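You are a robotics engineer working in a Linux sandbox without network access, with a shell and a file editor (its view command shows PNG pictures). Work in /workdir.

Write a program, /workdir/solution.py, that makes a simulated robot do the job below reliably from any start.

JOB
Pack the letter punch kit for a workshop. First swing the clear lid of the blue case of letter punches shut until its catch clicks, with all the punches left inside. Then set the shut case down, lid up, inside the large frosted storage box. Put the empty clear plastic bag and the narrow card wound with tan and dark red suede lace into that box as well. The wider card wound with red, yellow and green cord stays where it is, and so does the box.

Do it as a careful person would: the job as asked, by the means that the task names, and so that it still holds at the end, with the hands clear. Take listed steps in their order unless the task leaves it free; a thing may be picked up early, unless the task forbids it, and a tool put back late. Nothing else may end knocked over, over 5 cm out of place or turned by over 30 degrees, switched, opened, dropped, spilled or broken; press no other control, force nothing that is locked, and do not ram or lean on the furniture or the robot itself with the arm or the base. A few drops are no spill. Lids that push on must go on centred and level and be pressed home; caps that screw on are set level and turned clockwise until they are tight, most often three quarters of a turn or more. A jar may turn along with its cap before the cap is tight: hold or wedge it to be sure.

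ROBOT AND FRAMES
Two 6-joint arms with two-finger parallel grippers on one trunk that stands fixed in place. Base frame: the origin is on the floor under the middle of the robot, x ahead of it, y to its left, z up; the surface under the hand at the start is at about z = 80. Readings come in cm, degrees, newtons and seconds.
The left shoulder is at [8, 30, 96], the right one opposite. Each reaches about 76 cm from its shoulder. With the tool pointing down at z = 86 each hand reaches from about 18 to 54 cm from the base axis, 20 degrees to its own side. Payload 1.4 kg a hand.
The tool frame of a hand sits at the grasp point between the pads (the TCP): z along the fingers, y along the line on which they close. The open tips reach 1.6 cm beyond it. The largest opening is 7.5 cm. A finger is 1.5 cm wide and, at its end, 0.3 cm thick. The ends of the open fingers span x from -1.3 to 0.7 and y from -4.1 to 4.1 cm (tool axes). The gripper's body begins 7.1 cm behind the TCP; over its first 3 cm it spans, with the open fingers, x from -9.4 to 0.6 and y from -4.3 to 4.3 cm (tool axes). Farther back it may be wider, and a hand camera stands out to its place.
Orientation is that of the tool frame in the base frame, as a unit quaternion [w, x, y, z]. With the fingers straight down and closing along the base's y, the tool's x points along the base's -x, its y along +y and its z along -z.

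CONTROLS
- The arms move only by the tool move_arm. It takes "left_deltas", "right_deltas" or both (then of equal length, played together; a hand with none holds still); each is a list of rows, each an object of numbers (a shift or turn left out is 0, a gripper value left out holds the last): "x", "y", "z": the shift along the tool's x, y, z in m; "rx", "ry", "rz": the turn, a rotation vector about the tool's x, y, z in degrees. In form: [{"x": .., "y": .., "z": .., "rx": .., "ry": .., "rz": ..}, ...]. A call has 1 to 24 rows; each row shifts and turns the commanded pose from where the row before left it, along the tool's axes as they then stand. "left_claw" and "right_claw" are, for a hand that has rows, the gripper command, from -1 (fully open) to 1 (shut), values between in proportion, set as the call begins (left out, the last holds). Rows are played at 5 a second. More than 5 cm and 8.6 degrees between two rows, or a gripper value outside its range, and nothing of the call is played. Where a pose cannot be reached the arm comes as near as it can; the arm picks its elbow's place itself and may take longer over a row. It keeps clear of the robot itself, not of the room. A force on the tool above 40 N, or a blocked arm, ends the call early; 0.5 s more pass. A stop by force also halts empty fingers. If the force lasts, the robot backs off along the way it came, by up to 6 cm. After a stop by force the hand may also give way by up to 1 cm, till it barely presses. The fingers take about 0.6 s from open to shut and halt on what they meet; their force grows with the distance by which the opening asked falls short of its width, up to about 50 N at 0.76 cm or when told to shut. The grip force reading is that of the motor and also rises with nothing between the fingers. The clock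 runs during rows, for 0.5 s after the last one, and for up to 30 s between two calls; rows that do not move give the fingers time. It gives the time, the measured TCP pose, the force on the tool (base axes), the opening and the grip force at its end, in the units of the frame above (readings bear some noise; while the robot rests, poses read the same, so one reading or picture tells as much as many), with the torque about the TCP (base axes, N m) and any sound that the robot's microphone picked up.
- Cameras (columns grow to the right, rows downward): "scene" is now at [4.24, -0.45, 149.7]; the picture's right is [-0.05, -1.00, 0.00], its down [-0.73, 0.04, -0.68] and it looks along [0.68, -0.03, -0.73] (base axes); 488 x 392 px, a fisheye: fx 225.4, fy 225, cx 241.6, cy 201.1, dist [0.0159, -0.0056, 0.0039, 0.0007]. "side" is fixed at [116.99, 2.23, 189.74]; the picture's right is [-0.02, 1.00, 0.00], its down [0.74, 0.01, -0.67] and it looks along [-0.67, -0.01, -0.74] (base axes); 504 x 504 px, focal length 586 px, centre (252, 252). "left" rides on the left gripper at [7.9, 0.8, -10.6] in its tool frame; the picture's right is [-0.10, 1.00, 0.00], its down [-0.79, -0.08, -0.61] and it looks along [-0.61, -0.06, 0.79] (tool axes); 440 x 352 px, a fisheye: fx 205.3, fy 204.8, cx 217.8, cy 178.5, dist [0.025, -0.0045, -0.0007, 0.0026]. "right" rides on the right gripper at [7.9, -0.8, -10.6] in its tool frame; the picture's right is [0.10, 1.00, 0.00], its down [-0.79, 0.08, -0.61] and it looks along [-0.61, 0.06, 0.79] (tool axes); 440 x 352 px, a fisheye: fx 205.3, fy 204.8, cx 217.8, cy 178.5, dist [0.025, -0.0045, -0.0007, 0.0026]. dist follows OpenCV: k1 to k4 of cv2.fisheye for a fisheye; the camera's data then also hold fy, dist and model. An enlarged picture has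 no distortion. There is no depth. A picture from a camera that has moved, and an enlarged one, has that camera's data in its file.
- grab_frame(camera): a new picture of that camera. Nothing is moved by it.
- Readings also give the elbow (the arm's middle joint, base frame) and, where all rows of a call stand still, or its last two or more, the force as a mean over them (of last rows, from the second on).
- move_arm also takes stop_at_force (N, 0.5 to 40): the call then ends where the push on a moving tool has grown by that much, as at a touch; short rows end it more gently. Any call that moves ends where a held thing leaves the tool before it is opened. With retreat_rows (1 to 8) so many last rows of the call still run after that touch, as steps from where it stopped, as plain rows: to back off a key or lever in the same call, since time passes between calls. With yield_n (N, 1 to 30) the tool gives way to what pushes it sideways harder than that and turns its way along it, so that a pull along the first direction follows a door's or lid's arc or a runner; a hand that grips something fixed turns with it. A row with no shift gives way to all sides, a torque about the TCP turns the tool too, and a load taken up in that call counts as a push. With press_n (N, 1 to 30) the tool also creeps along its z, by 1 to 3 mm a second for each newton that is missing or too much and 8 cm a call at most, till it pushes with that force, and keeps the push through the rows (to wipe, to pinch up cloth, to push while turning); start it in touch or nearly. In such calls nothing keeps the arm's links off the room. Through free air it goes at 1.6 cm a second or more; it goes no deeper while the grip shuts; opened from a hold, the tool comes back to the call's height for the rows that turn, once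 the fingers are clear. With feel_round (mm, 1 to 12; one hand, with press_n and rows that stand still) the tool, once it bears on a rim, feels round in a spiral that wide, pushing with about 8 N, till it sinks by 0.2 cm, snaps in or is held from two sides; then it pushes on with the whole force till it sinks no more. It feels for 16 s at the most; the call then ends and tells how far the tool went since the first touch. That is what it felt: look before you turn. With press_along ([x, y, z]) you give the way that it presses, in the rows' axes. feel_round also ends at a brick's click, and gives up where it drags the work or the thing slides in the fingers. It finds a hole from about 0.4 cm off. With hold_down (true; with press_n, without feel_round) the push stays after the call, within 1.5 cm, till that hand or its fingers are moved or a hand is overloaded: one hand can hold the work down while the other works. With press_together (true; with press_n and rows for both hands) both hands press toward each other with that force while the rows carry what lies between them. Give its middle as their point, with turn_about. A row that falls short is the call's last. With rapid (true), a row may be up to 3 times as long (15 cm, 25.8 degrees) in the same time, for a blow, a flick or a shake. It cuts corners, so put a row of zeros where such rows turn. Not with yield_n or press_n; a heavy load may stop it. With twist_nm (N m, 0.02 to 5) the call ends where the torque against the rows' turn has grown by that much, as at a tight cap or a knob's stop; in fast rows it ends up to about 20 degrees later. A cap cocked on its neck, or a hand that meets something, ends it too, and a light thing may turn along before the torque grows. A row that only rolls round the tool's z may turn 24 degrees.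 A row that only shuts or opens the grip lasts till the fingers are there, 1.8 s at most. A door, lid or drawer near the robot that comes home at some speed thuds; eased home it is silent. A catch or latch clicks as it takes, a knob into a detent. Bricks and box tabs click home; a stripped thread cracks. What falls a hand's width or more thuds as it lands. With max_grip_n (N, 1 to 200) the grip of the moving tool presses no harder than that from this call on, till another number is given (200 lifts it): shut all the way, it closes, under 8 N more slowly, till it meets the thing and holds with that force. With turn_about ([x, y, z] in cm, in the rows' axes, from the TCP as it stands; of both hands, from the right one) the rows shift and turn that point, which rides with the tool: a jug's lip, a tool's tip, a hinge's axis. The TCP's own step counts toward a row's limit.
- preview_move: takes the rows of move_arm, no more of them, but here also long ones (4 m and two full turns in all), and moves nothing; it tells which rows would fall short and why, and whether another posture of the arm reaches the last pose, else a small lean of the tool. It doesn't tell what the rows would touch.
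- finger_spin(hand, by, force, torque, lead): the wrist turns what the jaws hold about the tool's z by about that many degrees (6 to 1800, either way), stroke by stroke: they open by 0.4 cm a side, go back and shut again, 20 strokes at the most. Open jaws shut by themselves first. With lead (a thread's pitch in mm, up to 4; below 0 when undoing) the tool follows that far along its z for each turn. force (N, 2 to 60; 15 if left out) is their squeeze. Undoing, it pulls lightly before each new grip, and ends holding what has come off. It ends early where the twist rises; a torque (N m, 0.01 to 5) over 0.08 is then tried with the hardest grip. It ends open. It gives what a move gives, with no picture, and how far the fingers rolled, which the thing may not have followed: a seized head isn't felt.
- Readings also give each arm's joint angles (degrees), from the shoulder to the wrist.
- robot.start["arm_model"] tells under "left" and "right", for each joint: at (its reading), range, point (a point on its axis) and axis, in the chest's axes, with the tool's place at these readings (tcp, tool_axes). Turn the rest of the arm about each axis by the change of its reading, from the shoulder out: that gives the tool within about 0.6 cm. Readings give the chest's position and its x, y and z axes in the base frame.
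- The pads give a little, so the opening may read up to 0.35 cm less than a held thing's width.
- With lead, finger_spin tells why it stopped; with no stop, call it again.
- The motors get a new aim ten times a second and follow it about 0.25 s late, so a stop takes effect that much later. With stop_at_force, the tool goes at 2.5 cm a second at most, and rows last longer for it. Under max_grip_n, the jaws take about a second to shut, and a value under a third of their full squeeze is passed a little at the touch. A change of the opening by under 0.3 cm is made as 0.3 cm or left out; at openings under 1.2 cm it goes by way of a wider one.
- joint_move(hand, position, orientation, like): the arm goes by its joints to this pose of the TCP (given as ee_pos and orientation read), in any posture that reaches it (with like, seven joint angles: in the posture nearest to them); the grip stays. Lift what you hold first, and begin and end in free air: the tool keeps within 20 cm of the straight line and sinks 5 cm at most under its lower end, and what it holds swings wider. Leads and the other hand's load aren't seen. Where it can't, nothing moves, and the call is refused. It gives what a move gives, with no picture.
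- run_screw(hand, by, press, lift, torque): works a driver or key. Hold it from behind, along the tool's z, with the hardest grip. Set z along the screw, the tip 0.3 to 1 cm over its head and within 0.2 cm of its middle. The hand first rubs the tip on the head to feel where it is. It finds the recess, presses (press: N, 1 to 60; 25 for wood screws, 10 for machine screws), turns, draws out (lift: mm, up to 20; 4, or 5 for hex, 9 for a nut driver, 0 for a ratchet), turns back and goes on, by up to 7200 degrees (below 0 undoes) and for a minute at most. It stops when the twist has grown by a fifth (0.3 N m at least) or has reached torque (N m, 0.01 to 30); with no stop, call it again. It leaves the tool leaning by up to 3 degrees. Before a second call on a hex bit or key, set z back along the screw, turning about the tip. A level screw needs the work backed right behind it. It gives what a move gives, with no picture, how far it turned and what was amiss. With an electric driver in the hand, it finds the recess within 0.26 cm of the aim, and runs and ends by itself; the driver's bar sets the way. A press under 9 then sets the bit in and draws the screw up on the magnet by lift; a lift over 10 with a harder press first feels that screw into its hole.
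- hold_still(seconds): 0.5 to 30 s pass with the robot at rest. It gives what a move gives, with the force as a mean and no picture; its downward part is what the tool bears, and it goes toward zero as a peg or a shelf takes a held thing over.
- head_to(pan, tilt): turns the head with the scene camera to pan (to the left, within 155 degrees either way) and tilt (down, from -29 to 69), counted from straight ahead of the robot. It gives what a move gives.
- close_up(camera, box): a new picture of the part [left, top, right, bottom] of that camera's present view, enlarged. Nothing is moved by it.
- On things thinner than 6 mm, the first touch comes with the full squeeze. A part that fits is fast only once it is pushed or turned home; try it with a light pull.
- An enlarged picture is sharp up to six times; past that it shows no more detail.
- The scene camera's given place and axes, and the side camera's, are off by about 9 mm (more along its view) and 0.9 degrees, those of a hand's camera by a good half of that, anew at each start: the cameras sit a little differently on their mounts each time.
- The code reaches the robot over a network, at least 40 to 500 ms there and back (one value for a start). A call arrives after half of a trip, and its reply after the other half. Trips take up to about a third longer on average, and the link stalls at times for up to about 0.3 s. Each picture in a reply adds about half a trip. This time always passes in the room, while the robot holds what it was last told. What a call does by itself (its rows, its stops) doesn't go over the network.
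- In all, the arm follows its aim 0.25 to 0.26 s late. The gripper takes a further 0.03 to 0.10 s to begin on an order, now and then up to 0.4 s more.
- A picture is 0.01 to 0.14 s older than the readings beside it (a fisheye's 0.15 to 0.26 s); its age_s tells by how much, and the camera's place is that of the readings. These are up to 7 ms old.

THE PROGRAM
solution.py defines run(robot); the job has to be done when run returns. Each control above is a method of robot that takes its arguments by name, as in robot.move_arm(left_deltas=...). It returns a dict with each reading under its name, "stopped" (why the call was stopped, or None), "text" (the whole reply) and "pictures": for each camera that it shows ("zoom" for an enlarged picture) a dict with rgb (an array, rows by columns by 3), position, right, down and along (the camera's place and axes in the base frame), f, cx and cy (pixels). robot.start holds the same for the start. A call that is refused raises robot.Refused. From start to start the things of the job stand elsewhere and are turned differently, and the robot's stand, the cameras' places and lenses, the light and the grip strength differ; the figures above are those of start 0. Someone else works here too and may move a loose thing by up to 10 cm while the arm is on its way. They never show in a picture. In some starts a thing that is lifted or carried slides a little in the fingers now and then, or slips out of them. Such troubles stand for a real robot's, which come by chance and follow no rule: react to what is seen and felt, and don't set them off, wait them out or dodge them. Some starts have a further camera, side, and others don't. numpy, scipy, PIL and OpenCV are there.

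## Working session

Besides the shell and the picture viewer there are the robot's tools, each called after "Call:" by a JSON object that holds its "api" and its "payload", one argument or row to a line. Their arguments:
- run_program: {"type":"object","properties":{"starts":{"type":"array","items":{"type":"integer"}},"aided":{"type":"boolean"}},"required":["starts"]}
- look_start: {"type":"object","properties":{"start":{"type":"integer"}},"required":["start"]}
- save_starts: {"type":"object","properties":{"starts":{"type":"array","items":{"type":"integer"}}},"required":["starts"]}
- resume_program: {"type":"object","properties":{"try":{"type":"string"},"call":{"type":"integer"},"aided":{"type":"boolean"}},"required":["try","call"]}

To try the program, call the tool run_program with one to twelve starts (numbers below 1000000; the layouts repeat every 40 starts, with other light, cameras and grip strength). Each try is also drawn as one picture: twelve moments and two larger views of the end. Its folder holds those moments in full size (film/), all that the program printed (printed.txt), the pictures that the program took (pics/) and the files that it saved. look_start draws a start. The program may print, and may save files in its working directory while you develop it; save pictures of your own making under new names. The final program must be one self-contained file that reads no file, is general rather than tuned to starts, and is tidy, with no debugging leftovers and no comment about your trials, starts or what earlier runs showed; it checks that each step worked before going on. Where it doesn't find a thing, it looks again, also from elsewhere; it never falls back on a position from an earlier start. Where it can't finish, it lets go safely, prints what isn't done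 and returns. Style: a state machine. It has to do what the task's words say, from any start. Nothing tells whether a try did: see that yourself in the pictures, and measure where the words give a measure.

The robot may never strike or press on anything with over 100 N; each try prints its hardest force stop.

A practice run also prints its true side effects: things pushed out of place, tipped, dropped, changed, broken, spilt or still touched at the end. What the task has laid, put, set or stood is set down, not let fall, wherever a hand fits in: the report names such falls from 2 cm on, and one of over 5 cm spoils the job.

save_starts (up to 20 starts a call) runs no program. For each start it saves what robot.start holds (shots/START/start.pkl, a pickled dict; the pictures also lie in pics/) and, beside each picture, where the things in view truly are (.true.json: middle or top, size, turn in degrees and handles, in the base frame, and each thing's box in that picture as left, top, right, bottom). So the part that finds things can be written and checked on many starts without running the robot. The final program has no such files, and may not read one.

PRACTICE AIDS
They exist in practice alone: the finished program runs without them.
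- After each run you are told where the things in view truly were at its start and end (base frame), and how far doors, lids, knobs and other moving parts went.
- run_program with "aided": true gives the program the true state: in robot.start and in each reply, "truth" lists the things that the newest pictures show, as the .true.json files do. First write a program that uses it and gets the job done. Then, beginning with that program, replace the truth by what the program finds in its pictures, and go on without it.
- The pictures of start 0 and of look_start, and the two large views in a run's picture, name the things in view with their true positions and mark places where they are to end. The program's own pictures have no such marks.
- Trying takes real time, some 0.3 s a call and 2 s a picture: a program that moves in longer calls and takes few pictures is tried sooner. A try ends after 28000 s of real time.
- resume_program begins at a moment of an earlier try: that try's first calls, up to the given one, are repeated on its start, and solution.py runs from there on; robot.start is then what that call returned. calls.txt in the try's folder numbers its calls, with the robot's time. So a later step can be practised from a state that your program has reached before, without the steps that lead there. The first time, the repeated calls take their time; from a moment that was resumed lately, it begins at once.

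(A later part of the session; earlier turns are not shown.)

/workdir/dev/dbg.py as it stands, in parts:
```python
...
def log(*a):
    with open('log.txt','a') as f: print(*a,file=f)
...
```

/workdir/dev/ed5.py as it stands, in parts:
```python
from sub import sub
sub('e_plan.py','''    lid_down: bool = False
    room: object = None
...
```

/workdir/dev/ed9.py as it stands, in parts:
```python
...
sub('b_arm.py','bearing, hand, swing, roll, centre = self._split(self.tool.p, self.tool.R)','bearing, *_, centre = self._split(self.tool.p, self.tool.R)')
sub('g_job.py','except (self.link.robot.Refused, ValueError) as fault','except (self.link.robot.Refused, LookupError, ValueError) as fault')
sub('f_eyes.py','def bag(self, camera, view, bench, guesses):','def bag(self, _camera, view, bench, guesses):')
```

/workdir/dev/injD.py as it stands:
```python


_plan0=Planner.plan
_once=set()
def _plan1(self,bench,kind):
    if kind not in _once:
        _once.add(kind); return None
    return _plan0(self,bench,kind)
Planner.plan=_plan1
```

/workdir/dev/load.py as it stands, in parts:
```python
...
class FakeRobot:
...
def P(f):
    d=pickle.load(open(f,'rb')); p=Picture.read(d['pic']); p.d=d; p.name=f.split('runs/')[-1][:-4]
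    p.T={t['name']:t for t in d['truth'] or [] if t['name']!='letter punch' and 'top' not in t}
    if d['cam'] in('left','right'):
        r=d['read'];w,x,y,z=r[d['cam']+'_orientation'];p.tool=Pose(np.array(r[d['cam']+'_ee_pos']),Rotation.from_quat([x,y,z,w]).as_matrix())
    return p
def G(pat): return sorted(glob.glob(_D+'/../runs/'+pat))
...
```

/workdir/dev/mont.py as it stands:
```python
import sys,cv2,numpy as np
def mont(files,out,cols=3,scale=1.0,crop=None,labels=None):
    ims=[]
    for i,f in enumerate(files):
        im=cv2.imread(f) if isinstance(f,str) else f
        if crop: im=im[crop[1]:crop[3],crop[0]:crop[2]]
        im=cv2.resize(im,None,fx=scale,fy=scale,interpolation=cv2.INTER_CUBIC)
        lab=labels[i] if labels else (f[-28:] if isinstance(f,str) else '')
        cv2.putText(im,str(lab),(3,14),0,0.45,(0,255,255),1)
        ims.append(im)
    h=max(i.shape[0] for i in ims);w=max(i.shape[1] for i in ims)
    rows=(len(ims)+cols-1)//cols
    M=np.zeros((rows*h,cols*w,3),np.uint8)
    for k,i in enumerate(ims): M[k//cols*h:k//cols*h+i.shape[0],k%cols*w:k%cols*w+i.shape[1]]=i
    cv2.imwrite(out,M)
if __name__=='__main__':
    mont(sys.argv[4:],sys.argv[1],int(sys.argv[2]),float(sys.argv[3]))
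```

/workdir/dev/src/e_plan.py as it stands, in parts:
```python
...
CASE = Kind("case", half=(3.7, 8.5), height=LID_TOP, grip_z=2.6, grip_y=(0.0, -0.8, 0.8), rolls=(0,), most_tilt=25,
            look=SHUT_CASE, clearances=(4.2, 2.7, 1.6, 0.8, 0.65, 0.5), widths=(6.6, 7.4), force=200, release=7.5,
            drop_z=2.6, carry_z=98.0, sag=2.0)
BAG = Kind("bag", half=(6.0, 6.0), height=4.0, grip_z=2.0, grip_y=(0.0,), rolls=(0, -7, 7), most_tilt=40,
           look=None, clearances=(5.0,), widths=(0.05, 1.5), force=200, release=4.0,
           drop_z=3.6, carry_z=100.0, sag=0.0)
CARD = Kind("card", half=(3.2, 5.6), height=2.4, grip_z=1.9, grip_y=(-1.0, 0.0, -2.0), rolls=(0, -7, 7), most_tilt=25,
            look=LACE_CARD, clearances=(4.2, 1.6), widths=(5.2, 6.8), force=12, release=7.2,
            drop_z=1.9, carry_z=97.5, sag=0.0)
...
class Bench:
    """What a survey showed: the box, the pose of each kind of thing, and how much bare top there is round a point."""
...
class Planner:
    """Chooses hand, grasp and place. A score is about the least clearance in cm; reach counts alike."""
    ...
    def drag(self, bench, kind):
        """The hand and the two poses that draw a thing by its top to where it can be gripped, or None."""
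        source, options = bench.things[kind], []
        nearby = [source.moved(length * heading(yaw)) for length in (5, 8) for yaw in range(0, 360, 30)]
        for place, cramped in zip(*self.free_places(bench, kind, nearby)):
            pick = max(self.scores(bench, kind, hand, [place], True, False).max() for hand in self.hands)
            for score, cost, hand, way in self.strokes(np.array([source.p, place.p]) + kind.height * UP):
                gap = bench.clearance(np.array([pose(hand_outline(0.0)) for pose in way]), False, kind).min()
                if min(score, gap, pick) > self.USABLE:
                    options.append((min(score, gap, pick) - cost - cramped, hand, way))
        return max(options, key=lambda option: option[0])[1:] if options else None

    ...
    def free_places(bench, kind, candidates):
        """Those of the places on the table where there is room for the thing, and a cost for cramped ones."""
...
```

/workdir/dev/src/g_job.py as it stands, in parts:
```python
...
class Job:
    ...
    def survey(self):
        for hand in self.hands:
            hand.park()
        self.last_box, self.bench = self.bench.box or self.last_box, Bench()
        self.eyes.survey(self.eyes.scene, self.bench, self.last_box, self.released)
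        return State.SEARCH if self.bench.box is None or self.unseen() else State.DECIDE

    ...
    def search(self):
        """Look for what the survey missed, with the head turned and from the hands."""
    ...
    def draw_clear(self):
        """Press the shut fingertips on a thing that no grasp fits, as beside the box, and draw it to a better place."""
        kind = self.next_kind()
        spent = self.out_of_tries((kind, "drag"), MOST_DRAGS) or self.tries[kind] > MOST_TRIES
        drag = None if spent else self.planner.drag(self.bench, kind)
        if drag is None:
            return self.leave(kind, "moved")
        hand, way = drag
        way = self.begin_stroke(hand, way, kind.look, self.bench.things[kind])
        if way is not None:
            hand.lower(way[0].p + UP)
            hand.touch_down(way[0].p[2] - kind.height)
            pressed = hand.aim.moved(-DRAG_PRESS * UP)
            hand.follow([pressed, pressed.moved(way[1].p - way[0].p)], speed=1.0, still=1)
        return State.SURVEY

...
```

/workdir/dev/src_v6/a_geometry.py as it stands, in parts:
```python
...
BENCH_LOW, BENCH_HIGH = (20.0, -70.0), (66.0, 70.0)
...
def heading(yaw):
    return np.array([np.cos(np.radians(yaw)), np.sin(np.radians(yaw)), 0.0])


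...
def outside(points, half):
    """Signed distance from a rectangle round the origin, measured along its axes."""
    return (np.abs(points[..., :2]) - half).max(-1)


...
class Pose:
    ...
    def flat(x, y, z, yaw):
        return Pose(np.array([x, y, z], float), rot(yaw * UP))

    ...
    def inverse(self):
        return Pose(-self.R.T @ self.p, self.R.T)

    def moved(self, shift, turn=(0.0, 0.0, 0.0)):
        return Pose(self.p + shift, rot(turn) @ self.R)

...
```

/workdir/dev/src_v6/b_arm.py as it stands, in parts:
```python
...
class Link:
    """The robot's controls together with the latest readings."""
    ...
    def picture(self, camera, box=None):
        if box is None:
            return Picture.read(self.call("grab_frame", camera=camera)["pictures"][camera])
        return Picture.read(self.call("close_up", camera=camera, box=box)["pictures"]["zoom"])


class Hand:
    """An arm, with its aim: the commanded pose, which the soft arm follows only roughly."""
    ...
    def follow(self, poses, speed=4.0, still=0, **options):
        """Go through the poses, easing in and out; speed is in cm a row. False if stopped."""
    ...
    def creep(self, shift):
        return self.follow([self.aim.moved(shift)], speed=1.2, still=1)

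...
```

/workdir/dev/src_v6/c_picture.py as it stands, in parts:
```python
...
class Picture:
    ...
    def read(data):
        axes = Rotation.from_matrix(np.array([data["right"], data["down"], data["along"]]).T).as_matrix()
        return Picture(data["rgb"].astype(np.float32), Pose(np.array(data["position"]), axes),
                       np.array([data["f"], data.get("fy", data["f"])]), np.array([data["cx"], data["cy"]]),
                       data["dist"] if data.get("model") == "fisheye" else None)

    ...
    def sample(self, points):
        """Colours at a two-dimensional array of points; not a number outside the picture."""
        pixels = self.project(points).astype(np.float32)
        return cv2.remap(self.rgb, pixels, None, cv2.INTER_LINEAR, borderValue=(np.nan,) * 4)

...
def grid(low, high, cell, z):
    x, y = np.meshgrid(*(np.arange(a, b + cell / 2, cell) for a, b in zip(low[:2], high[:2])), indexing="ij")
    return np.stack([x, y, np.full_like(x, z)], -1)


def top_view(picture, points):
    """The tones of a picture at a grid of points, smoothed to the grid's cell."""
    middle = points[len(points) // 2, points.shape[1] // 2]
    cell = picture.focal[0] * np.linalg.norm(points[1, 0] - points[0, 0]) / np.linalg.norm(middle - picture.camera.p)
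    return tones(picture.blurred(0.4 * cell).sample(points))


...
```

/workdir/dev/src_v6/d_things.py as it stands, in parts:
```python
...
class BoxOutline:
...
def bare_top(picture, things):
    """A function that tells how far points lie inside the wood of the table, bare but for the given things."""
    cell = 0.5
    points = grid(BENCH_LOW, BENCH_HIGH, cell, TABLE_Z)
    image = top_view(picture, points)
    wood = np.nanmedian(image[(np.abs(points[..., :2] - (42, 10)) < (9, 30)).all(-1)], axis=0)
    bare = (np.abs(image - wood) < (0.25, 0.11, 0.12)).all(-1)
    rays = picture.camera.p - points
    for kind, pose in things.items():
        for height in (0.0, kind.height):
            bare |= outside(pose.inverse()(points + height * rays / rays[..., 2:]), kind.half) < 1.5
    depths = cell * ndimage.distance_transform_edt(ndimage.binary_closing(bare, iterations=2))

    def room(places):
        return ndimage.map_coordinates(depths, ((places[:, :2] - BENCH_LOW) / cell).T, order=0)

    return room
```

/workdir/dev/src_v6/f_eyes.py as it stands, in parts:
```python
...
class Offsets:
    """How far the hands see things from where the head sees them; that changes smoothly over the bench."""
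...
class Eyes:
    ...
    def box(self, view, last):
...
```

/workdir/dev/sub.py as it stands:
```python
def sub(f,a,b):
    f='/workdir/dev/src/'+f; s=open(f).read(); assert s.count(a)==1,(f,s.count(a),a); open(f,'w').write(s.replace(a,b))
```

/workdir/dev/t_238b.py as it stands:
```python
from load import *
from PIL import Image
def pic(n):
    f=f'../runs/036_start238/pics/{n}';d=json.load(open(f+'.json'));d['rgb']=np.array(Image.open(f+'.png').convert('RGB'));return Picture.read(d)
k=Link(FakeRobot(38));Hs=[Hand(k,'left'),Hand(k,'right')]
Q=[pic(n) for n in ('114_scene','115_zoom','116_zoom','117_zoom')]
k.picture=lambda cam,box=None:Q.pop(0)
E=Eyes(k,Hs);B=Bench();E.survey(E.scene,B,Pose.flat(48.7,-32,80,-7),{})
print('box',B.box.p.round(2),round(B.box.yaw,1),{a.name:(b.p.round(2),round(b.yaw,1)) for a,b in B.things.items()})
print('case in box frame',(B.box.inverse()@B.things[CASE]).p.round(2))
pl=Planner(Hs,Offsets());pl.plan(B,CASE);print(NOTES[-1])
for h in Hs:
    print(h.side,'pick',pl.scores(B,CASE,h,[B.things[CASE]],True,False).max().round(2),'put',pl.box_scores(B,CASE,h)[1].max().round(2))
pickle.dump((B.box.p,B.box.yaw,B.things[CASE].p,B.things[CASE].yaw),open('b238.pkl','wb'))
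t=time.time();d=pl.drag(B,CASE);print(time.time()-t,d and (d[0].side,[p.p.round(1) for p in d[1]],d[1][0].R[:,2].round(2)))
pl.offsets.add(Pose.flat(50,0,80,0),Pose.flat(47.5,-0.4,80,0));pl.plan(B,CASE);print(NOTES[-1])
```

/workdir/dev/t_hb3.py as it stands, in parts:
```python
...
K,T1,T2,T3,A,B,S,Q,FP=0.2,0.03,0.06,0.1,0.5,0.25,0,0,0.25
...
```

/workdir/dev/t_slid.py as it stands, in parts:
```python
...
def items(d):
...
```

```bash
cd /workdir; for s in 238 221 217; do echo "--- $s"; awk '/== DRAW_CLEAR/{f=1} /== SURVEY/{if(f){f=0; print p3; print p2; print p1; print ""}} f{p3=p2;p2=p1;p1=$0}' runs/038_start$s/log.txt | cut -c1-150; done; cat dev/load.py
cat > dev/t_223.py <<'EOF'
from load import *
def pic(n): return Picture.read(pickle.load(open(f'../runs/038_start223/{n}.pkl','rb'))['pic'])
k=Link(FakeRobot(23));Hs=[Hand(k,'left'),Hand(k,'right')]
Q=[pic(n) for n in ('p040_scene','p041_scene','p042_scene','p043_scene')]
k.picture=lambda cam,box=None:Q.pop(0)
E=Eyes(k,Hs);B=Bench();E.survey(E.scene,B,Pose.flat(35.5,-17.4,80,2.7),{})
print('box',B.box.p.round(2),round(B.box.yaw,1),{a.name:(b.p.round(2),round(b.yaw,1)) for a,b in B.things.items()})
pl=Planner(Hs,Offsets())
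s=B.things[CASE]
near=[s.moved(l*heading(y)) for l in (5,8) for y in range(0,360,30)]
print([ (p.p[:2].round(0).tolist()) for p in pl.free_places(B,CASE,near)[0]])
g=grid((20,-30),(60,40),2.5,80)
np.set_printoptions(linewidth=220)
print(B.room(g.reshape(-1,3)).reshape(g.shape[:2]).round().astype(int)[::-1,::-1])
EOF
cd dev; python3 t_223.py
```

```text
--- 238
[60] t=136.6 left rows=4 p=[47.72, 0.99, 86.46] lag=[0.44 0.19 0.93] [-0.4 -0.5 -0.1] F=[0.2, -0.8, 3.0] w=0.0 g=40.4  
[61] t=138.4 left rows=4 p=[47.74, 1.0, 86.42] lag=[0.46 0.2  1.59] [-0.3 -0.7  0.1] F=[1.6, -1.2, 6.9] w=0.0 g=40.5  
[62] t=142.9 left rows=18 p=[46.5, 1.68, 86.08] lag=[ 3.59 -1.55  2.75] [-4.5 -7.8 -0.1] F=[5.3, -3.3, 3.5] w=0.0 g=39.6  

[149] t=317.7 left rows=4 p=[46.09, 19.21, 81.65] lag=[0.21 0.11 0.47] [-0.2 -0.6  0.1] F=[0.4, 1.0, 2.7] w=0.0 g=40.7  
[150] t=319.5 left rows=4 p=[46.24, 19.2, 81.27] lag=[0.36 0.1  0.79] [-0.4 -1.   0.1] F=[2.4, -0.8, 5.2] w=0.0 g=40.4  
[151] t=322.4 left rows=10 p=[49.9, 22.41, 81.13] lag=[ 1.52 -1.02  2.15] [-1.9 -4.4  0. ] F=[-3.9, -1.3, 6.8] w=0.0 g=40.7  

[248] t=545.2 left rows=4 p=[42.36, 37.92, 83.15] lag=[0.22 0.33 0.76] [-0.4 -0.5  0.1] F=[0.0, 0.4, 2.7] w=0.0 g=45.4  
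[249] t=547.0 left rows=4 p=[42.39, 37.9, 83.09] lag=[0.25 0.31 1.4 ] [-0.4 -0.6  0. ] F=[0.3, 0.9, 10.8] w=0.0 g=45.5  
[250] t=551.1 left rows=16 p=[45.67, 38.3, 83.09] lag=[-1.47  0.64  2.9 ] [-0.   2.1  0.1] F=[-8.5, -0.1, 15.0] w=0.0 g=46.1  

--- 221
[60] t=111.7 left rows=4 p=[47.44, 5.82, 87.29] lag=[0.09 0.11 0.78] [-0.4 -0.9  0.3] F=[-2.3, 1.1, 1.0] w=0.0 g=33.8  
[61] t=113.1 left rows=4 p=[47.46, 5.87, 87.16] lag=[0.11 0.16 1.35] [-0.4 -0.9  0.3] F=[2.3, -1.4, 5.4] w=0.0 g=34.8  
[62] t=117.3 left rows=18 p=[46.36, 5.53, 87.02] lag=[ 4.01 -0.07  2.71] [-2.  -9.3  1.5] F=[6.2, -1.2, 6.1] w=0.0 g=33.8  

[146] t=254.3 left rows=4 p=[46.42, 23.67, 81.83] lag=[0.31 0.24 0.68] [-0.1 -0.9  0.1] F=[-0.5, 0.2, 1.4] w=0.0 g=26.0  
[147] t=255.7 left rows=4 p=[46.66, 23.63, 81.53] lag=[0.55 0.2  1.08] [-0.2 -1.2 -0.1] F=[0.6, -0.4, 4.1] w=0.0 g=26.0  
[148] t=258.3 left rows=10 p=[46.98, 19.84, 81.42] lag=[3.37 0.74 2.47] [ 0.5 -7.3  0.7] F=[4.3, 1.1, 8.6] w=0.0 g=26.3  

[242] t=440.3 left rows=4 p=[41.45, 35.09, 83.33] lag=[0.31 0.33 0.98] [-0.2 -0.8  0.1] F=[-0.3, -0.5, 2.4] w=0.0 g=38.6  
[243] t=441.6 left rows=4 p=[41.54, 35.12, 83.25] lag=[0.4  0.36 1.6 ] [-0.2 -1.2  0.1] F=[-0.1, 0.7, 7.2] w=0.0 g=38.0  
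[244] t=445.4 left rows=16 p=[46.03, 35.46, 81.95] lag=[-0.1   0.51  1.8 ] [-0.1 -0.5  0.1] F=[-6.0, -0.4, 6.6] w=0.0 g=38.1  

--- 217
[59] t=130.7 right rows=4 p=[46.98, -0.1, 87.58] lag=[ 0.44 -0.46  0.87] [ 0.7 -0.2 -0.2] F=[0.8, 0.6, 0.8] w=0.0 g=34.8  
[60] t=132.4 right rows=4 p=[47.0, -0.05, 87.43] lag=[ 0.46 -0.41  1.42] [ 0.7 -0.5 -0.2] F=[3.6, 2.9, 5.8] w=0.0 g=35.3  
[61] t=135.5 right rows=11 p=[45.4, 2.01, 87.39] lag=[ 3.26 -0.73  2.88] [ 0.8 -6.7 -1.8] F=[5.1, 0.2, 6.9] w=0.0 g=34.7  

[145] t=300.2 left rows=4 p=[46.3, 18.58, 81.62] lag=[0.09 0.38 0.82] [-0.4 -0.7  0.1] F=[-0.7, 1.3, 1.3] w=0.0 g=38.1  
[146] t=301.9 left rows=4 p=[46.57, 18.44, 81.51] lag=[0.36 0.24 1.41] [-0.6 -1.4  0. ] F=[0.4, 0.2, 4.5] w=0.0 g=38.0  
[147] t=304.7 left rows=10 p=[50.24, 21.59, 81.39] lag=[ 1.53 -0.94  2.79] [-2.6 -4.6 -0.2] F=[-5.0, -2.3, 8.0] w=0.0 g=37.9  

[243] t=515.3 left rows=4 p=[38.38, 43.25, 82.93] lag=[0.11 0.45 0.58] [-0.2 -0.7 -0. ] F=[-0.5, 0.4, 1.3] w=0.0 g=37.9  
[244] t=516.9 left rows=4 p=[38.44, 43.21, 82.81] lag=[0.17 0.41 1.16] [-0.2 -0.8 -0. ] F=[-0.6, 0.3, 5.8] w=0.0 g=37.7  
[245] t=520.8 left rows=15 p=[41.12, 43.44, 82.82] lag=[-2.15  0.77  2.67] [1.1 3.5 0.3] F=[-7.0, -0.5, 14.6] w=0.0 g=37.5  

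import pickle,glob,json,os,time
_D=os.path.dirname(os.path.abspath(__file__))
for _f in sorted(glob.glob(_D+'/src/*.py')): exec(compile(open(_f).read(),_f,'exec'))
def truths(s):
    T={}
    for f in glob.glob(f'{_D}/../shots/{s%40}/pics/*.true.json'):
        for t in json.load(open(f))['things']:
            if t['name']!='letter punch' and 'top' not in t: T[t['name']]=t
    return T
def bench_from(T):
    c=T['letter punch case'];b=T['frosted storage box'];k=T['suede lace card'];g=T['clear cord bag']
    case=Pose.flat(*c['centre'][:2],c['foot_top_z'][0],c['yaw']+90); case=case@Pose.flat(0.2,0,0,0)
    return Bench(Pose.flat(*b['centre'][:2],80,wrap(b['yaw']+90,180)),{CASE:case,BAG:Pose.flat(*g['centre'][:2],80,0),CARD:Pose.flat(*k['centre'][:2],k['foot_top_z'][0],k['yaw'])},T['punch case lid']['now'])
class FakeRobot:
    def __init__(s,n): s.start=pickle.load(open(f'{_D}/../shots/{n}/start.pkl','rb'))
def P(f):
    d=pickle.load(open(f,'rb')); p=Picture.read(d['pic']); p.d=d; p.name=f.split('runs/')[-1][:-4]
    p.T={t['name']:t for t in d['truth'] or [] if t['name']!='letter punch' and 'top' not in t}
    if d['cam'] in('left','right'):
        r=d['read'];w,x,y,z=r[d['cam']+'_orientation'];p.tool=Pose(np.array(r[d['cam']+'_ee_pos']),Rotation.from_quat([x,y,z,w]).as_matrix())
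    return p
def G(pat): return sorted(glob.glob(_D+'/../runs/'+pat))
def draw(p,pts,col=(0,255,0),im=None,s=1):
    if im is None: im=cv2.resize(np.clip(p.rgb,0,255).astype(np.uint8)[:,:,::-1],None,fx=s,fy=s,interpolation=cv2.INTER_CUBIC)
    for u in p.project(np.reshape(pts,(-1,3))):
        if np.isfinite(u).all(): cv2.circle(im,tuple(int(v) for v in ((u+.5)*s-.5)*16),8,col,-1,cv2.LINE_AA,4)
    return im
from mont import mont
def calib(d):
    out={}
    for f in glob.glob(d+'/p00[68]_*cal.pkl'):
        p=P(f);p.camera=p.tool.inverse()@p.camera
        out[p.d['cam']]=fit_edges(p,Pose(np.zeros(3)),FINGER_EDGES,warmth,(0.9,0.5,0.25,0.15),(0.4,0.4,0.4,0.6,0.6,0.6))[0]
    return out
def fixcam(p,C):
    p.camera=p.tool@C[p.d['cam']].inverse()@p.tool.inverse()@p.camera
def mounts(d):
    out={}
    for side,n in (('left',0),('right',0)):
        p=P(sorted(glob.glob(f'{d}/p*_{side}*.pkl'))[1]);m=p.tool.inverse()@p.camera;p.camera=m
        C,a=max((fit_edges(p,Pose(np.array(x)),FINGER_EDGES,warmth,(0.9,0.5,0.25,0.15),(0.4,0.4,0.4,0.6,0.6,0.6)) for x in [(0.,0,0),*product((-.6,.6),repeat=3)]),key=lambda f:f[1])
        out[side]=C.inverse()@m;out[side+'C']=(C,a)
    return out
MNT={}
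def H(f):
    d=os.path.dirname(f)
    if d not in MNT: MNT[d]=mounts(d)
    p=P(f);p.camera=p.tool@MNT[d][p.d['cam']];return p
def tcase(T):
    c=T['letter punch case'];return Pose.flat(*c['centre'][:2],c['centre'][2]-1.4,c['yaw']+90)@Pose.flat(0.2,0,0,0)
NOTES=[]
def note(*a): NOTES.append(a)
def wrap(a,p=360.): return (a+p/2)%p-p/2
box [ 35.64 -17.4   80.  ] 2.7 {'case': (array([41.35,  9.93, 80.  ]), -1.5), 'card': (array([46.13, 52.62, 80.  ]), 159.0), 'bag': (array([41.68, 28.23, 80.  ]), 0.0)}
[]
[[ 0  0  0  0  0  0  0  0  0  0  0  0  0  0  0  0  0  0  0  0  0  0  0  0  0  0  0  0  0]
 [ 0  0  0  0  0  0  0  0  0  0  0  0  0  0  0  0  0  0  0  0  0  0  0  0  0  0  0  0  0]
 [ 1  1  1  1  1  1  0  0  0  0  0  1  0  0  0  1  0  0  0  0  0  0  0  0  0  0  0  0  0]
 [ 1  3  4  4  4  3  3  3  3  3  3  3  3  3  3  3  2  2  1  0  0  0  0  2  1  1  1  0  0]
 [ 3  4  6  6  6  6  6  6  6  6  6  6  6  6  6  5  4  5  4  3  2  3  3  4  4  4  4  3  3]
 [ 5  6  8  8  8  8  8  8  8  8  8  8  8  8  8  7  7  7  6  5  5  5  5  6  6  6  6  5  3]
 [ 8  8 10 11 11 11 10 10 10  9  9  9  9 10 10 10 10  9  8  8  8  8  8  8  9  8  6  3  1]
 [10 11 12 13 13 13 11 10  8  7  6  6  7  8 10 12 12 12 11 10 10 10  9  8  8  7  5  3  0]
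 [11 10 11 12 12 12 10  8  6  4  4  4  5  6  8 10 12 12 12 12 10  8  7  6  6  6  3  1  0]
 [ 8  8  8  9  9  9  9  6  4  2  2  2  3  5  7  9 10 10 10 10  8  6  5  3  3  5  3  1  0]
 [ 6  6  6  6  6  6  7  6  4  1  0  0  2  4  6  7  7  8  8  8  8  5  3  1  1  3  3  1  0]
 [ 4  3  4  4  4  4  4  4  4  2  1  1  2  4  5  4  5  5  5  5  5  5  3  1  1  3  5  3  0]
 [ 2  0  2  2  2  2  2  2  2  2  2  2  2  2  2  2  2  2  2  2  2  2  2  2  2  4  5  4  2]
 [ 0  0  0  0  0  0  0  0  0  0  0  0  0  0  0  0  0  0  0  0  0  0  0  0  0  2  4  4  2]
 [ 0  0  0  0  0  0  0  0  0  0  0  0  0  0  0  0  0  0  0  0  0  0  0  0  0  2  4  4  1]
 [ 0  0  0  0  0  0  0  0  0  0  0  0  0  0  0  0  0  0  0  0  0  0  0  0  0  2  2  2  2]
 [ 0  0  0  0  0  0  0  0  0  0  0  0  0  0  0  0  0  0  0  0  0  0  0  0  0  0  0  0  0]]
```

```bash
cd /workdir/dev; cat >> t_223.py <<'EOF'
v=pic('p040_scene');pts=grid(BENCH_LOW,BENCH_HIGH,0.5,80)
im=v.sample(pts);tv=top_view(v,pts)
wood=np.nanmedian(tv[(np.abs(pts[...,:2]-(42,10))<(9,30)).all(-1)],axis=0)
bare=(np.abs(tv-wood)<(0.25,0.11,0.12)).all(-1)
o=np.vstack([np.nan_to_num(im)[::-1,::-1,::-1],np.repeat(bare[::-1,::-1,None]*255.,3,2)]).astype(np.uint8)
cv2.imwrite('view/a.png',cv2.resize(o,None,fx=4,fy=4,interpolation=cv2.INTER_NEAREST))
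print((tv-wood)[26:36:2,160:176:3].round(2))
EOF
python3 t_223.py | tail -40; sed -n '/^def tones/,/^def /p;/^def top_view/,/^def /p' src/c_picture.py
```

```text
 [ 4  3  4  4  4  4  4  4  4  2  1  1  2  4  5  4  5  5  5  5  5  5  3  1  1  3  5  3  0]
 [ 2  0  2  2  2  2  2  2  2  2  2  2  2  2  2  2  2  2  2  2  2  2  2  2  2  4  5  4  2]
 [ 0  0  0  0  0  0  0  0  0  0  0  0  0  0  0  0  0  0  0  0  0  0  0  0  0  2  4  4  2]
 [ 0  0  0  0  0  0  0  0  0  0  0  0  0  0  0  0  0  0  0  0  0  0  0  0  0  2  4  4  1]
 [ 0  0  0  0  0  0  0  0  0  0  0  0  0  0  0  0  0  0  0  0  0  0  0  0  0  2  2  2  2]
 [ 0  0  0  0  0  0  0  0  0  0  0  0  0  0  0  0  0  0  0  0  0  0  0  0  0  0  0  0  0]]
[[[-0.05  0.07  0.05]
  [-0.06  0.07  0.06]
  [-0.09  0.09  0.07]
  [-0.07  0.09  0.08]
  [-0.06  0.1   0.07]
  [-0.04  0.09  0.05]]

 [[-0.1   0.1   0.09]
  [-0.16  0.12  0.09]
  [-0.17  0.11  0.1 ]
  [-0.15  0.12  0.11]
  [-0.1   0.12  0.1 ]
  [-0.05  0.1   0.08]]

 [[-0.16  0.11  0.09]
  [-0.16  0.11  0.08]
  [-0.19  0.12  0.11]
  [-0.22  0.15  0.11]
  [-0.19  0.12  0.11]
  [-0.16  0.13  0.11]]

 [[-0.34  0.15  0.12]
  [-0.35  0.15  0.13]
  [-0.33  0.15  0.12]
  [-0.29  0.13  0.09]
  [-0.28  0.12  0.1 ]
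  [-0.26  0.14  0.12]]

 [[-0.4   0.16  0.13]
  [-0.44  0.16  0.12]
  [-0.4   0.13  0.13]
  [-0.37  0.12  0.12]
  [-0.36  0.12  0.1 ]
  [-0.32  0.14  0.1 ]]]
def tones(rgb):
    """Brightness and two measures of hue; a colour cast only adds a constant to each."""
    r, g, b = np.moveaxis(np.log(np.asarray(rgb, np.float32) + 20), -1, 0)
    return np.stack([(r + g + b) / 3, r - b, 2 * (r - g)], -1)


def grid(low, high, cell, z):
def top_view(picture, points):
    """The tones of a picture at a grid of points, smoothed to the grid's cell."""
    middle = points[len(points) // 2, points.shape[1] // 2]
    cell = picture.focal[0] * np.linalg.norm(points[1, 0] - points[0, 0]) / np.linalg.norm(middle - picture.camera.p)
    return tones(picture.blurred(0.4 * cell).sample(points))


def peaks(scores, spacing, count):
```

View /workdir/dev/view/a.png

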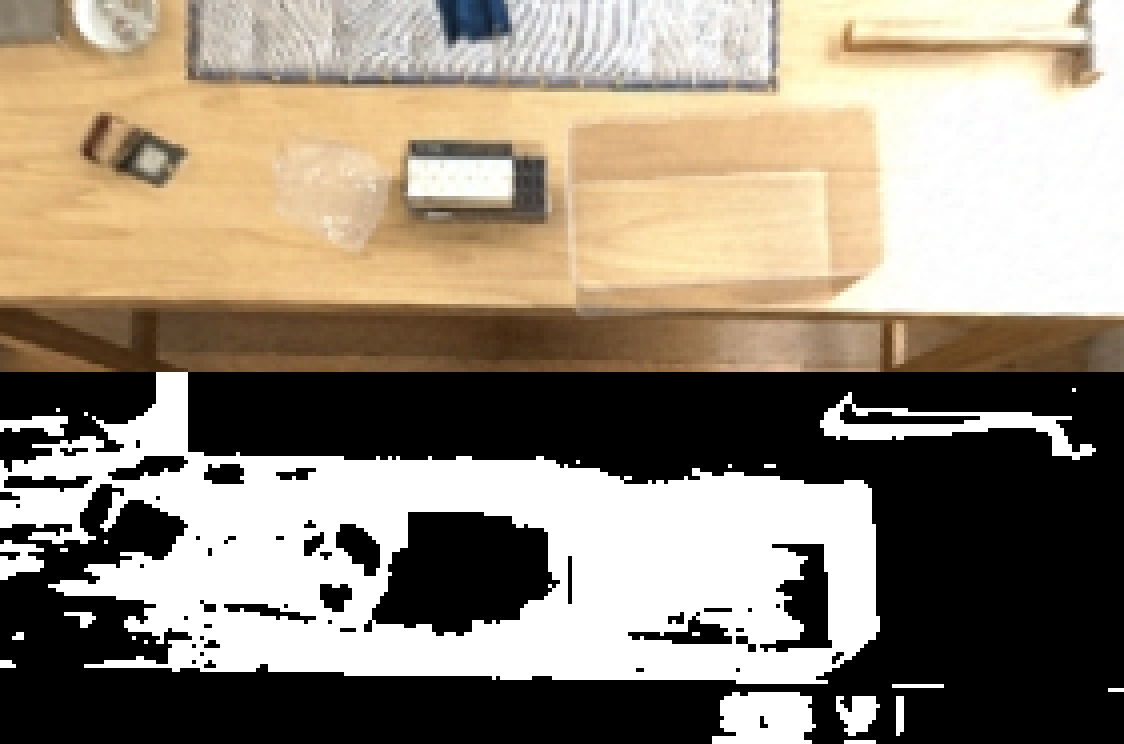

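```bash
cd /workdir/dev; python3 - <<'EOF'
from sub import sub
sub('d_things.py','''    bare = (np.abs(image - wood) < (0.25, 0.11, 0.12)).all(-1)
    rays = picture.camera.p - points
    for kind, pose in things.items():
''','''    bare, shaded = ((np.abs(image - wood) < leeway).all(-1) for leeway in ((0.25, 0.11, 0.12), (0.5, 0.2, 0.2)))
    rays = picture.camera.p - points
    for kind, pose in things.items():
        bare |= shaded & (outside(pose.inverse()(points), kind.half) < kind.height)
''')
sub('g_job.py','''            hand.follow([pressed, pressed.moved(way[1].p - way[0].p)], speed=1.0, still=1)
''','''            if hand.follow([pressed, pressed.moved(way[1].p - way[0].p)], speed=1.0, still=1):
                hand.creep((way[1].p - hand.pose.p) * (X + Y))
''')
EOF
python3 t_223.py | head -20
cat > t_room.py <<'EOF'
# front edge of the room map against the table's edge, over logged first surveys with the lid shut
from load import *
import re
for d in G('029_start*')+G('038_start*'):
    L=open(d+'/log.txt').read().split('== SURVEY')
    if len(L)<3: continue
    n=int(re.search(r'\[(\d+)\] pic scene',L[2]).group(1))
    v=P(f'{d}/p{n:03d}_scene.pkl')
    g=lambda name:[float(x) for x in re.findall(r'<([-\d.]+) ([-\d.]+) ([-\d.]+) y([-\d.]+)',re.search('> '+name+' .*',L[2]).group(0))[-1]]
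    try: things={CASE:Pose.flat(*g('case')),CARD:Pose.flat(*g('card')),BAG:Pose.flat(*g('bag'))}
    except Exception as e: print(d,e);continue
    B=Bench(Pose.flat(*g('box')),things,True,bare_top(v,things))
    s=things[CASE];near=[s.moved(l*heading(y)) for l in (5,8) for y in range(0,360,30)]
    xs=np.arange(20,66,.5);r=B.room(np.c_[xs,np.full_like(xs,s.p[1]),np.full_like(xs,80)])
    print(d[-8:],'free',len(Planner.free_places(B,CASE,near)[0]),'wood from/to (rel. case)',(xs[r>0].min()-s.p[0]).round(1),(xs[r>0].max()-s.p[0]).round(1))
EOF
python3 t_room.py
```

```text
box [ 35.64 -17.4   80.  ] 2.7 {'case': (array([41.35,  9.93, 80.  ]), -1.5), 'card': (array([46.13, 52.62, 80.  ]), 159.0), 'bag': (array([41.68, 28.23, 80.  ]), 0.0)}
[]
[[ 0  0  0  0  0  0  0  0  0  0  0  0  0  0  0  0  0  0  0  0  0  0  0  0  0  0  0  0  0]
 [ 0  0  0  0  0  0  0  0  0  0  0  0  0  0  0  0  0  0  0  0  0  0  0  0  0  0  0  0  0]
 [ 1  1  1  1  1  1  0  0  0  0  0  1  0  0  0  1  0  0  0  0  0  0  0  0  0  0  0  0  0]
 [ 1  3  4  4  4  3  3  3  3  3  3  3  3  3  3  3  2  2  1  0  0  0  0  2  1  1  1  0  0]
 [ 3  4  6  6  6  6  6  6  6  6  6  6  6  6  6  5  4  5  4  3  2  3  3  4  4  4  4  3  3]
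 [ 5  6  8  8  8  8  8  8  8  8  8  8  8  8  8  7  7  7  6  5  5  5  5  6  6  6  6  5  3]
 [ 8  8 10 11 11 11 10 10 10 10 10 11 10 10 10 10 10  9  8  8  8  8  8  8  9  8  6  3  1]
 [10 11 12 13 13 13 13 13 13 13 13 13 13 13 13 12 12 12 11 10 10 10  9  8  8  7  5  3  0]
 [11 10 11 12 12 12 12 12 12 12 12 12 12 12 12 12 12 12 12 12 10  8  7  6  6  6  3  1  0]
 [ 8  8  8  9  9  9  9 10 10 10 10 10 10 10 10 10 10 10 10 10  8  6  5  3  3  5  3  1  0]
 [ 6  6  6  6  6  6  7  7  7  7  7  7  7  7  7  7  7  8  8  8  8  5  3  1  1  3  3  1  0]
 [ 4  3  4  4  4  4  4  4  4  4  4  4  4  5  5  4  5  5  5  5  5  5  3  1  1  3  5  3  0]
 [ 2  0  2  2  2  2  2  2  2  2  2  2  2  2  2  2  2  2  2  2  2  2  2  2  2  4  5  4  2]
 [ 0  0  0  0  0  0  0  0  0  0  0  0  0  0  0  0  0  0  0  0  0  0  0  0  0  2  4  4  2]
 [ 0  0  0  0  0  0  0  0  0  0  0  0  0  0  0  0  0  0  0  0  0  0  0  0  0  2  4  4  1]
 [ 0  0  0  0  0  0  0  0  0  0  0  0  0  0  0  0  0  0  0  0  0  0  0  0  0  2  2  2  2]
 [ 0  0  0  0  0  0  0  0  0  0  0  0  0  0  0  0  0  0  0  0  0  0  0  0  0  0  0  0  0]]
[[[-0.05  0.07  0.05]
start137 free 2 wood from/to (rel. case) -13.2 12.8
start153 free 10 wood from/to (rel. case) -13.1 13.4
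start173 free 3 wood from/to (rel. case) -13.7 13.8
start183 free 3 wood from/to (rel. case) -13.6 13.9
start188 free 12 wood from/to (rel. case) -13.3 13.2
start189 free 14 wood from/to (rel. case) -13.1 13.9
start191 free 3 wood from/to (rel. case) -13.4 13.6
start193 free 12 wood from/to (rel. case) -12.9 13.6
start199 free 4 wood from/to (rel. case) -13.5 13.5
start200 free 5 wood from/to (rel. case) -13.6 13.9
start201 free 0 wood from/to (rel. case) -12.8 13.2
start202 free 11 wood from/to (rel. case) -13.3 13.2
start217 free 4 wood from/to (rel. case) -13.4 13.1
start221 free 8 wood from/to (rel. case) -13.1 13.4
start223 free 0 wood from/to (rel. case) -12.8 13.6
start238 free 8 wood from/to (rel. case) -14.3 13.2
```

```bash
cd /workdir/dev; python3 - <<'EOF'
from sub import sub
sub('e_plan.py','for length in (5, 8) for yaw in range(0, 360, 30)]','for length in (5, 8) for yaw in range(0, 360, 15)]')
EOF
sed -i 's/range(0,360,30)/range(0,360,15)/' t_room.py t_223.py; python3 t_room.py; python3 t_238b.py; ./build.sh dbg.py injD.py
```

```text
start137 free 6 wood from/to (rel. case) -13.2 12.8
start153 free 23 wood from/to (rel. case) -13.1 13.4
start173 free 11 wood from/to (rel. case) -13.7 13.8
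start183 free 6 wood from/to (rel. case) -13.6 13.9
start188 free 24 wood from/to (rel. case) -13.3 13.2
start189 free 28 wood from/to (rel. case) -13.1 13.9
start191 free 7 wood from/to (rel. case) -13.4 13.6
start193 free 25 wood from/to (rel. case) -12.9 13.6
start199 free 12 wood from/to (rel. case) -13.5 13.5
start200 free 10 wood from/to (rel. case) -13.6 13.9
start201 free 3 wood from/to (rel. case) -12.8 13.2
start202 free 22 wood from/to (rel. case) -13.3 13.2
start217 free 9 wood from/to (rel. case) -13.4 13.1
start221 free 18 wood from/to (rel. case) -13.1 13.4
start223 free 3 wood from/to (rel. case) -12.8 13.6
start238 free 15 wood from/to (rel. case) -14.3 13.2
box [ 50.53 -33.73  80.  ] -7.8 {'case': (array([52.82, -8.  , 80.  ]), -8.0), 'card': (array([46.66, 40.74, 80.  ]), -36.7), 'bag': (array([50.48, 19.66, 80.  ]), 0.0)}
case in box frame [-1.21 25.8   0.  ]
('plan', 'case', np.float64(-0.3112807982216097), np.float64(-0.3112807982216097))
left pick -0.33 put -0.33
right pick -0.31 put 1.56
0.5755090713500977 ('right', [array([52.3, -8.2, 87.2]), array([45.4, -4.2, 87.2])], array([ 0.31,  0.15, -0.94]))
('plan', 'case', np.float64(0.24779485595172032), np.float64(0.24779485595172032))
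```

Call:
{"api": "run_program", "payload": {
  "starts": [223,201,217],
  "aided": true
}}

```text
start 223: the program ran to its end; ended at 770 s after 420 calls; force stops 0; side effects: none; picture: runs/039_start223/film.png
truly, at the start (base frame, cm): punch case lid middle [49.1, 10.0, 85.7], turned to 105.0 degrees (shut 0.0, open 105.0); letter punch case middle [42.3, 10.0, 81.4], turned -90.0 degrees; frosted storage box top [37.2, -17.5, 80.3], turned 94.0 degrees; clear cord bag middle [42.5, 29.0, 81.2]; frosted storage box middle [37.2, -17.5, 85.2], turned 94.0 degrees; suede lace card middle [46.8, 52.7, 81.2], turned 156.0 degrees; letter punch middle [40.5, 17.5, 82.6], turned -90.0 degrees; letter punch middle [42.5, 17.5, 82.6], turned -90.0 degrees; letter punch middle [44.5, 17.5, 82.6], turned -90.0 degrees; letter punch middle [40.5, 16.0, 82.6], turned -90.0 degrees; letter punch middle [42.5, 16.0, 82.6], turned -90.0 degrees; letter punch middle [44.5, 16.0, 82.6], turned -90.0 degrees; letter punch middle [40.5, 14.5, 82.6], turned -90.0 degrees; letter punch middle [42.5, 14.5, 82.6], turned -90.0 degrees; letter punch middle [44.5, 14.5, 82.6], turned -90.0 degrees; letter punch middle [40.5, 13.0, 82.6], turned -90.0 degrees
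truly, at the end (base frame, cm): punch case lid middle [37.0, -10.5, 85.1], turned to -0.0 degrees (shut 0.0, open 105.0); letter punch case middle [37.2, -10.5, 81.8], turned 93.0 degrees; frosted storage box top [37.2, -17.5, 80.3], turned 94.0 degrees; clear cord bag middle [34.5, -25.9, 81.1]; frosted storage box middle [37.2, -17.5, 85.2], turned 94.0 degrees; suede lace card middle [37.7, -27.1, 81.7], turned -178.0 degrees
truly, parts that move: punch case lid turns from 0 (shut) to 105 (open) degrees: 105 at the start, -0 to 105 on the way, -0 at the end; coil winder crank turns from 0 (shut) to 360 (open) degrees: 0 at the start, 0 to 0 on the way, 0 at the end; copper wire reel turns from 0 (shut) to 360 (open) degrees: 0 at the start, 0 to 0 on the way, 0 at the end; spray bottle trigger turns from 0 (shut) to 20 (open) degrees: -0 at the start, -0 to -0 on the way, -0 at the end; ultrasonic cleaner start key slides from 0 (shut) to 2 (open) mm: -0 at the start, -0 to -0 on the way, -0 at the end
The kit is packed.

start 201: the program ran to its end; ended at 661 s after 337 calls; force stops 0; side effects: none; picture: runs/039_start201/film.png
truly, at the start (base frame, cm): punch case lid middle [49.1, 5.0, 85.7], turned to 105.0 degrees (shut 0.0, open 105.0); letter punch case middle [42.3, 5.0, 81.4], turned -90.0 degrees; frosted storage box top [37.9, -22.9, 80.3], turned 102.0 degrees; clear cord bag middle [42.5, 24.0, 81.2]; frosted storage box middle [37.9, -22.9, 85.2], turned 102.0 degrees; suede lace card middle [46.4, 49.2, 81.2], turned -132.0 degrees; letter punch middle [40.5, 12.5, 82.6], turned -90.0 degrees; letter punch middle [42.5, 12.5, 82.6], turned -90.0 degrees; letter punch middle [44.5, 12.5, 82.6], turned -90.0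 degrees; letter punch middle [40.5, 11.0, 82.6], turned -90.0 degrees; letter punch middle [42.5, 11.0, 82.6], turned -90.0 degrees; letter punch middle [44.5, 11.0, 82.6], turned -90.0 degrees; letter punch middle [40.5, 9.5, 82.6], turned -90.0 degrees; letter punch middle [42.5, 9.5, 82.6], turned -90.0 degrees; letter punch middle [44.5, 9.5, 82.6], turned -90.0 degrees; letter punch middle [40.5, 8.0, 82.6], turned -90.0 degrees
truly, at the end (base frame, cm): punch case lid middle [36.5, -16.8, 85.1], turned to -0.0 degrees (shut 0.0, open 105.0); letter punch case middle [36.3, -16.9, 81.8], turned -78.0 degrees; frosted storage box top [37.9, -22.9, 80.3], turned 102.0 degrees; clear cord bag middle [38.2, -31.2, 80.9]; frosted storage box middle [37.9, -22.9, 85.2], turned 102.0 degrees; suede lace card middle [40.4, -32.3, 81.8], turned -171.0 degrees
truly, parts that move: punch case lid turns from 0 (shut) to 105 (open) degrees: 105 at the start, -0 to 105 on the way, -0 at the end; coil winder crank turns from 0 (shut) to 360 (open) degrees: 0 at the start, 0 to 0 on the way, 0 at the end; copper wire reel turns from 0 (shut) to 360 (open) degrees: 0 at the start, 0 to 0 on the way, 0 at the end; spray bottle trigger turns from 0 (shut) to 20 (open) degrees: -0 at the start, -0 to -0 on the way, -0 at the end
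The kit is packed.

start 217: the program ran to its end; ended at 727 s after 335 calls; force stops 0; side effects: none; picture: runs/039_start217/film.png
truly, at the start (base frame, cm): punch case lid middle [54.1, 0.0, 85.7], turned to 105.0 degrees (shut 0.0, open 105.0); letter punch case middle [47.3, 0.0, 81.4], turned -90.0 degrees; frosted storage box top [44.9, -30.1, 80.3], turned -90.0 degrees; clear cord bag middle [47.5, 19.0, 81.2]; frosted storage box middle [44.9, -30.1, 85.2], turned -90.0 degrees; suede lace card middle [39.2, 44.2, 81.2], turned 96.0 degrees; letter punch middle [45.5, 7.5, 82.6], turned -90.0 degrees; letter punch middle [45.5, -7.5, 82.6], turned -90.0 degrees; letter punch middle [47.5, 7.5, 82.6], turned -90.0 degrees; letter punch middle [47.5, -7.5, 82.6], turned -90.0 degrees; letter punch middle [49.5, 7.5, 82.6], turned -90.0 degrees; letter punch middle [49.5, -7.5, 82.6], turned -90.0 degrees; letter punch middle [45.5, 6.0, 82.6], turned -90.0 degrees; letter punch middle [45.5, -6.0, 82.6], turned -90.0 degrees; letter punch middle [47.5, 6.0, 82.6], turned -90.0 degrees; letter punch middle [47.5, -6.0, 82.6], turned -90.0 degrees
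truly, at the end (base frame, cm): punch case lid middle [44.9, -23.8, 85.1], turned to -0.0 degrees (shut 0.0, open 105.0); letter punch case middle [44.7, -23.8, 81.8], turned -91.0 degrees; clear cord bag middle [45.3, -38.6, 80.7]; frosted storage box middle [44.9, -30.1, 85.2], turned -90.0 degrees; suede lace card middle [44.7, -38.8, 81.8], turned 178.0 degrees
truly, parts that move: punch case lid turns from 0 (shut) to 105 (open) degrees: 105 at the start, -0 to 105 on the way, -0 at the end; coil winder crank turns from 0 (shut) to 360 (open) degrees: 0 at the start, 0 to 0 on the way, 0 at the end; copper wire reel turns from 0 (shut) to 360 (open) degrees: 0 at the start, 0 to 0 on the way, 0 at the end; spray bottle trigger turns from 0 (shut) to 20 (open) degrees: -0 at the start, -0 to -0 on the way, -0 at the end
The kit is packed.
```

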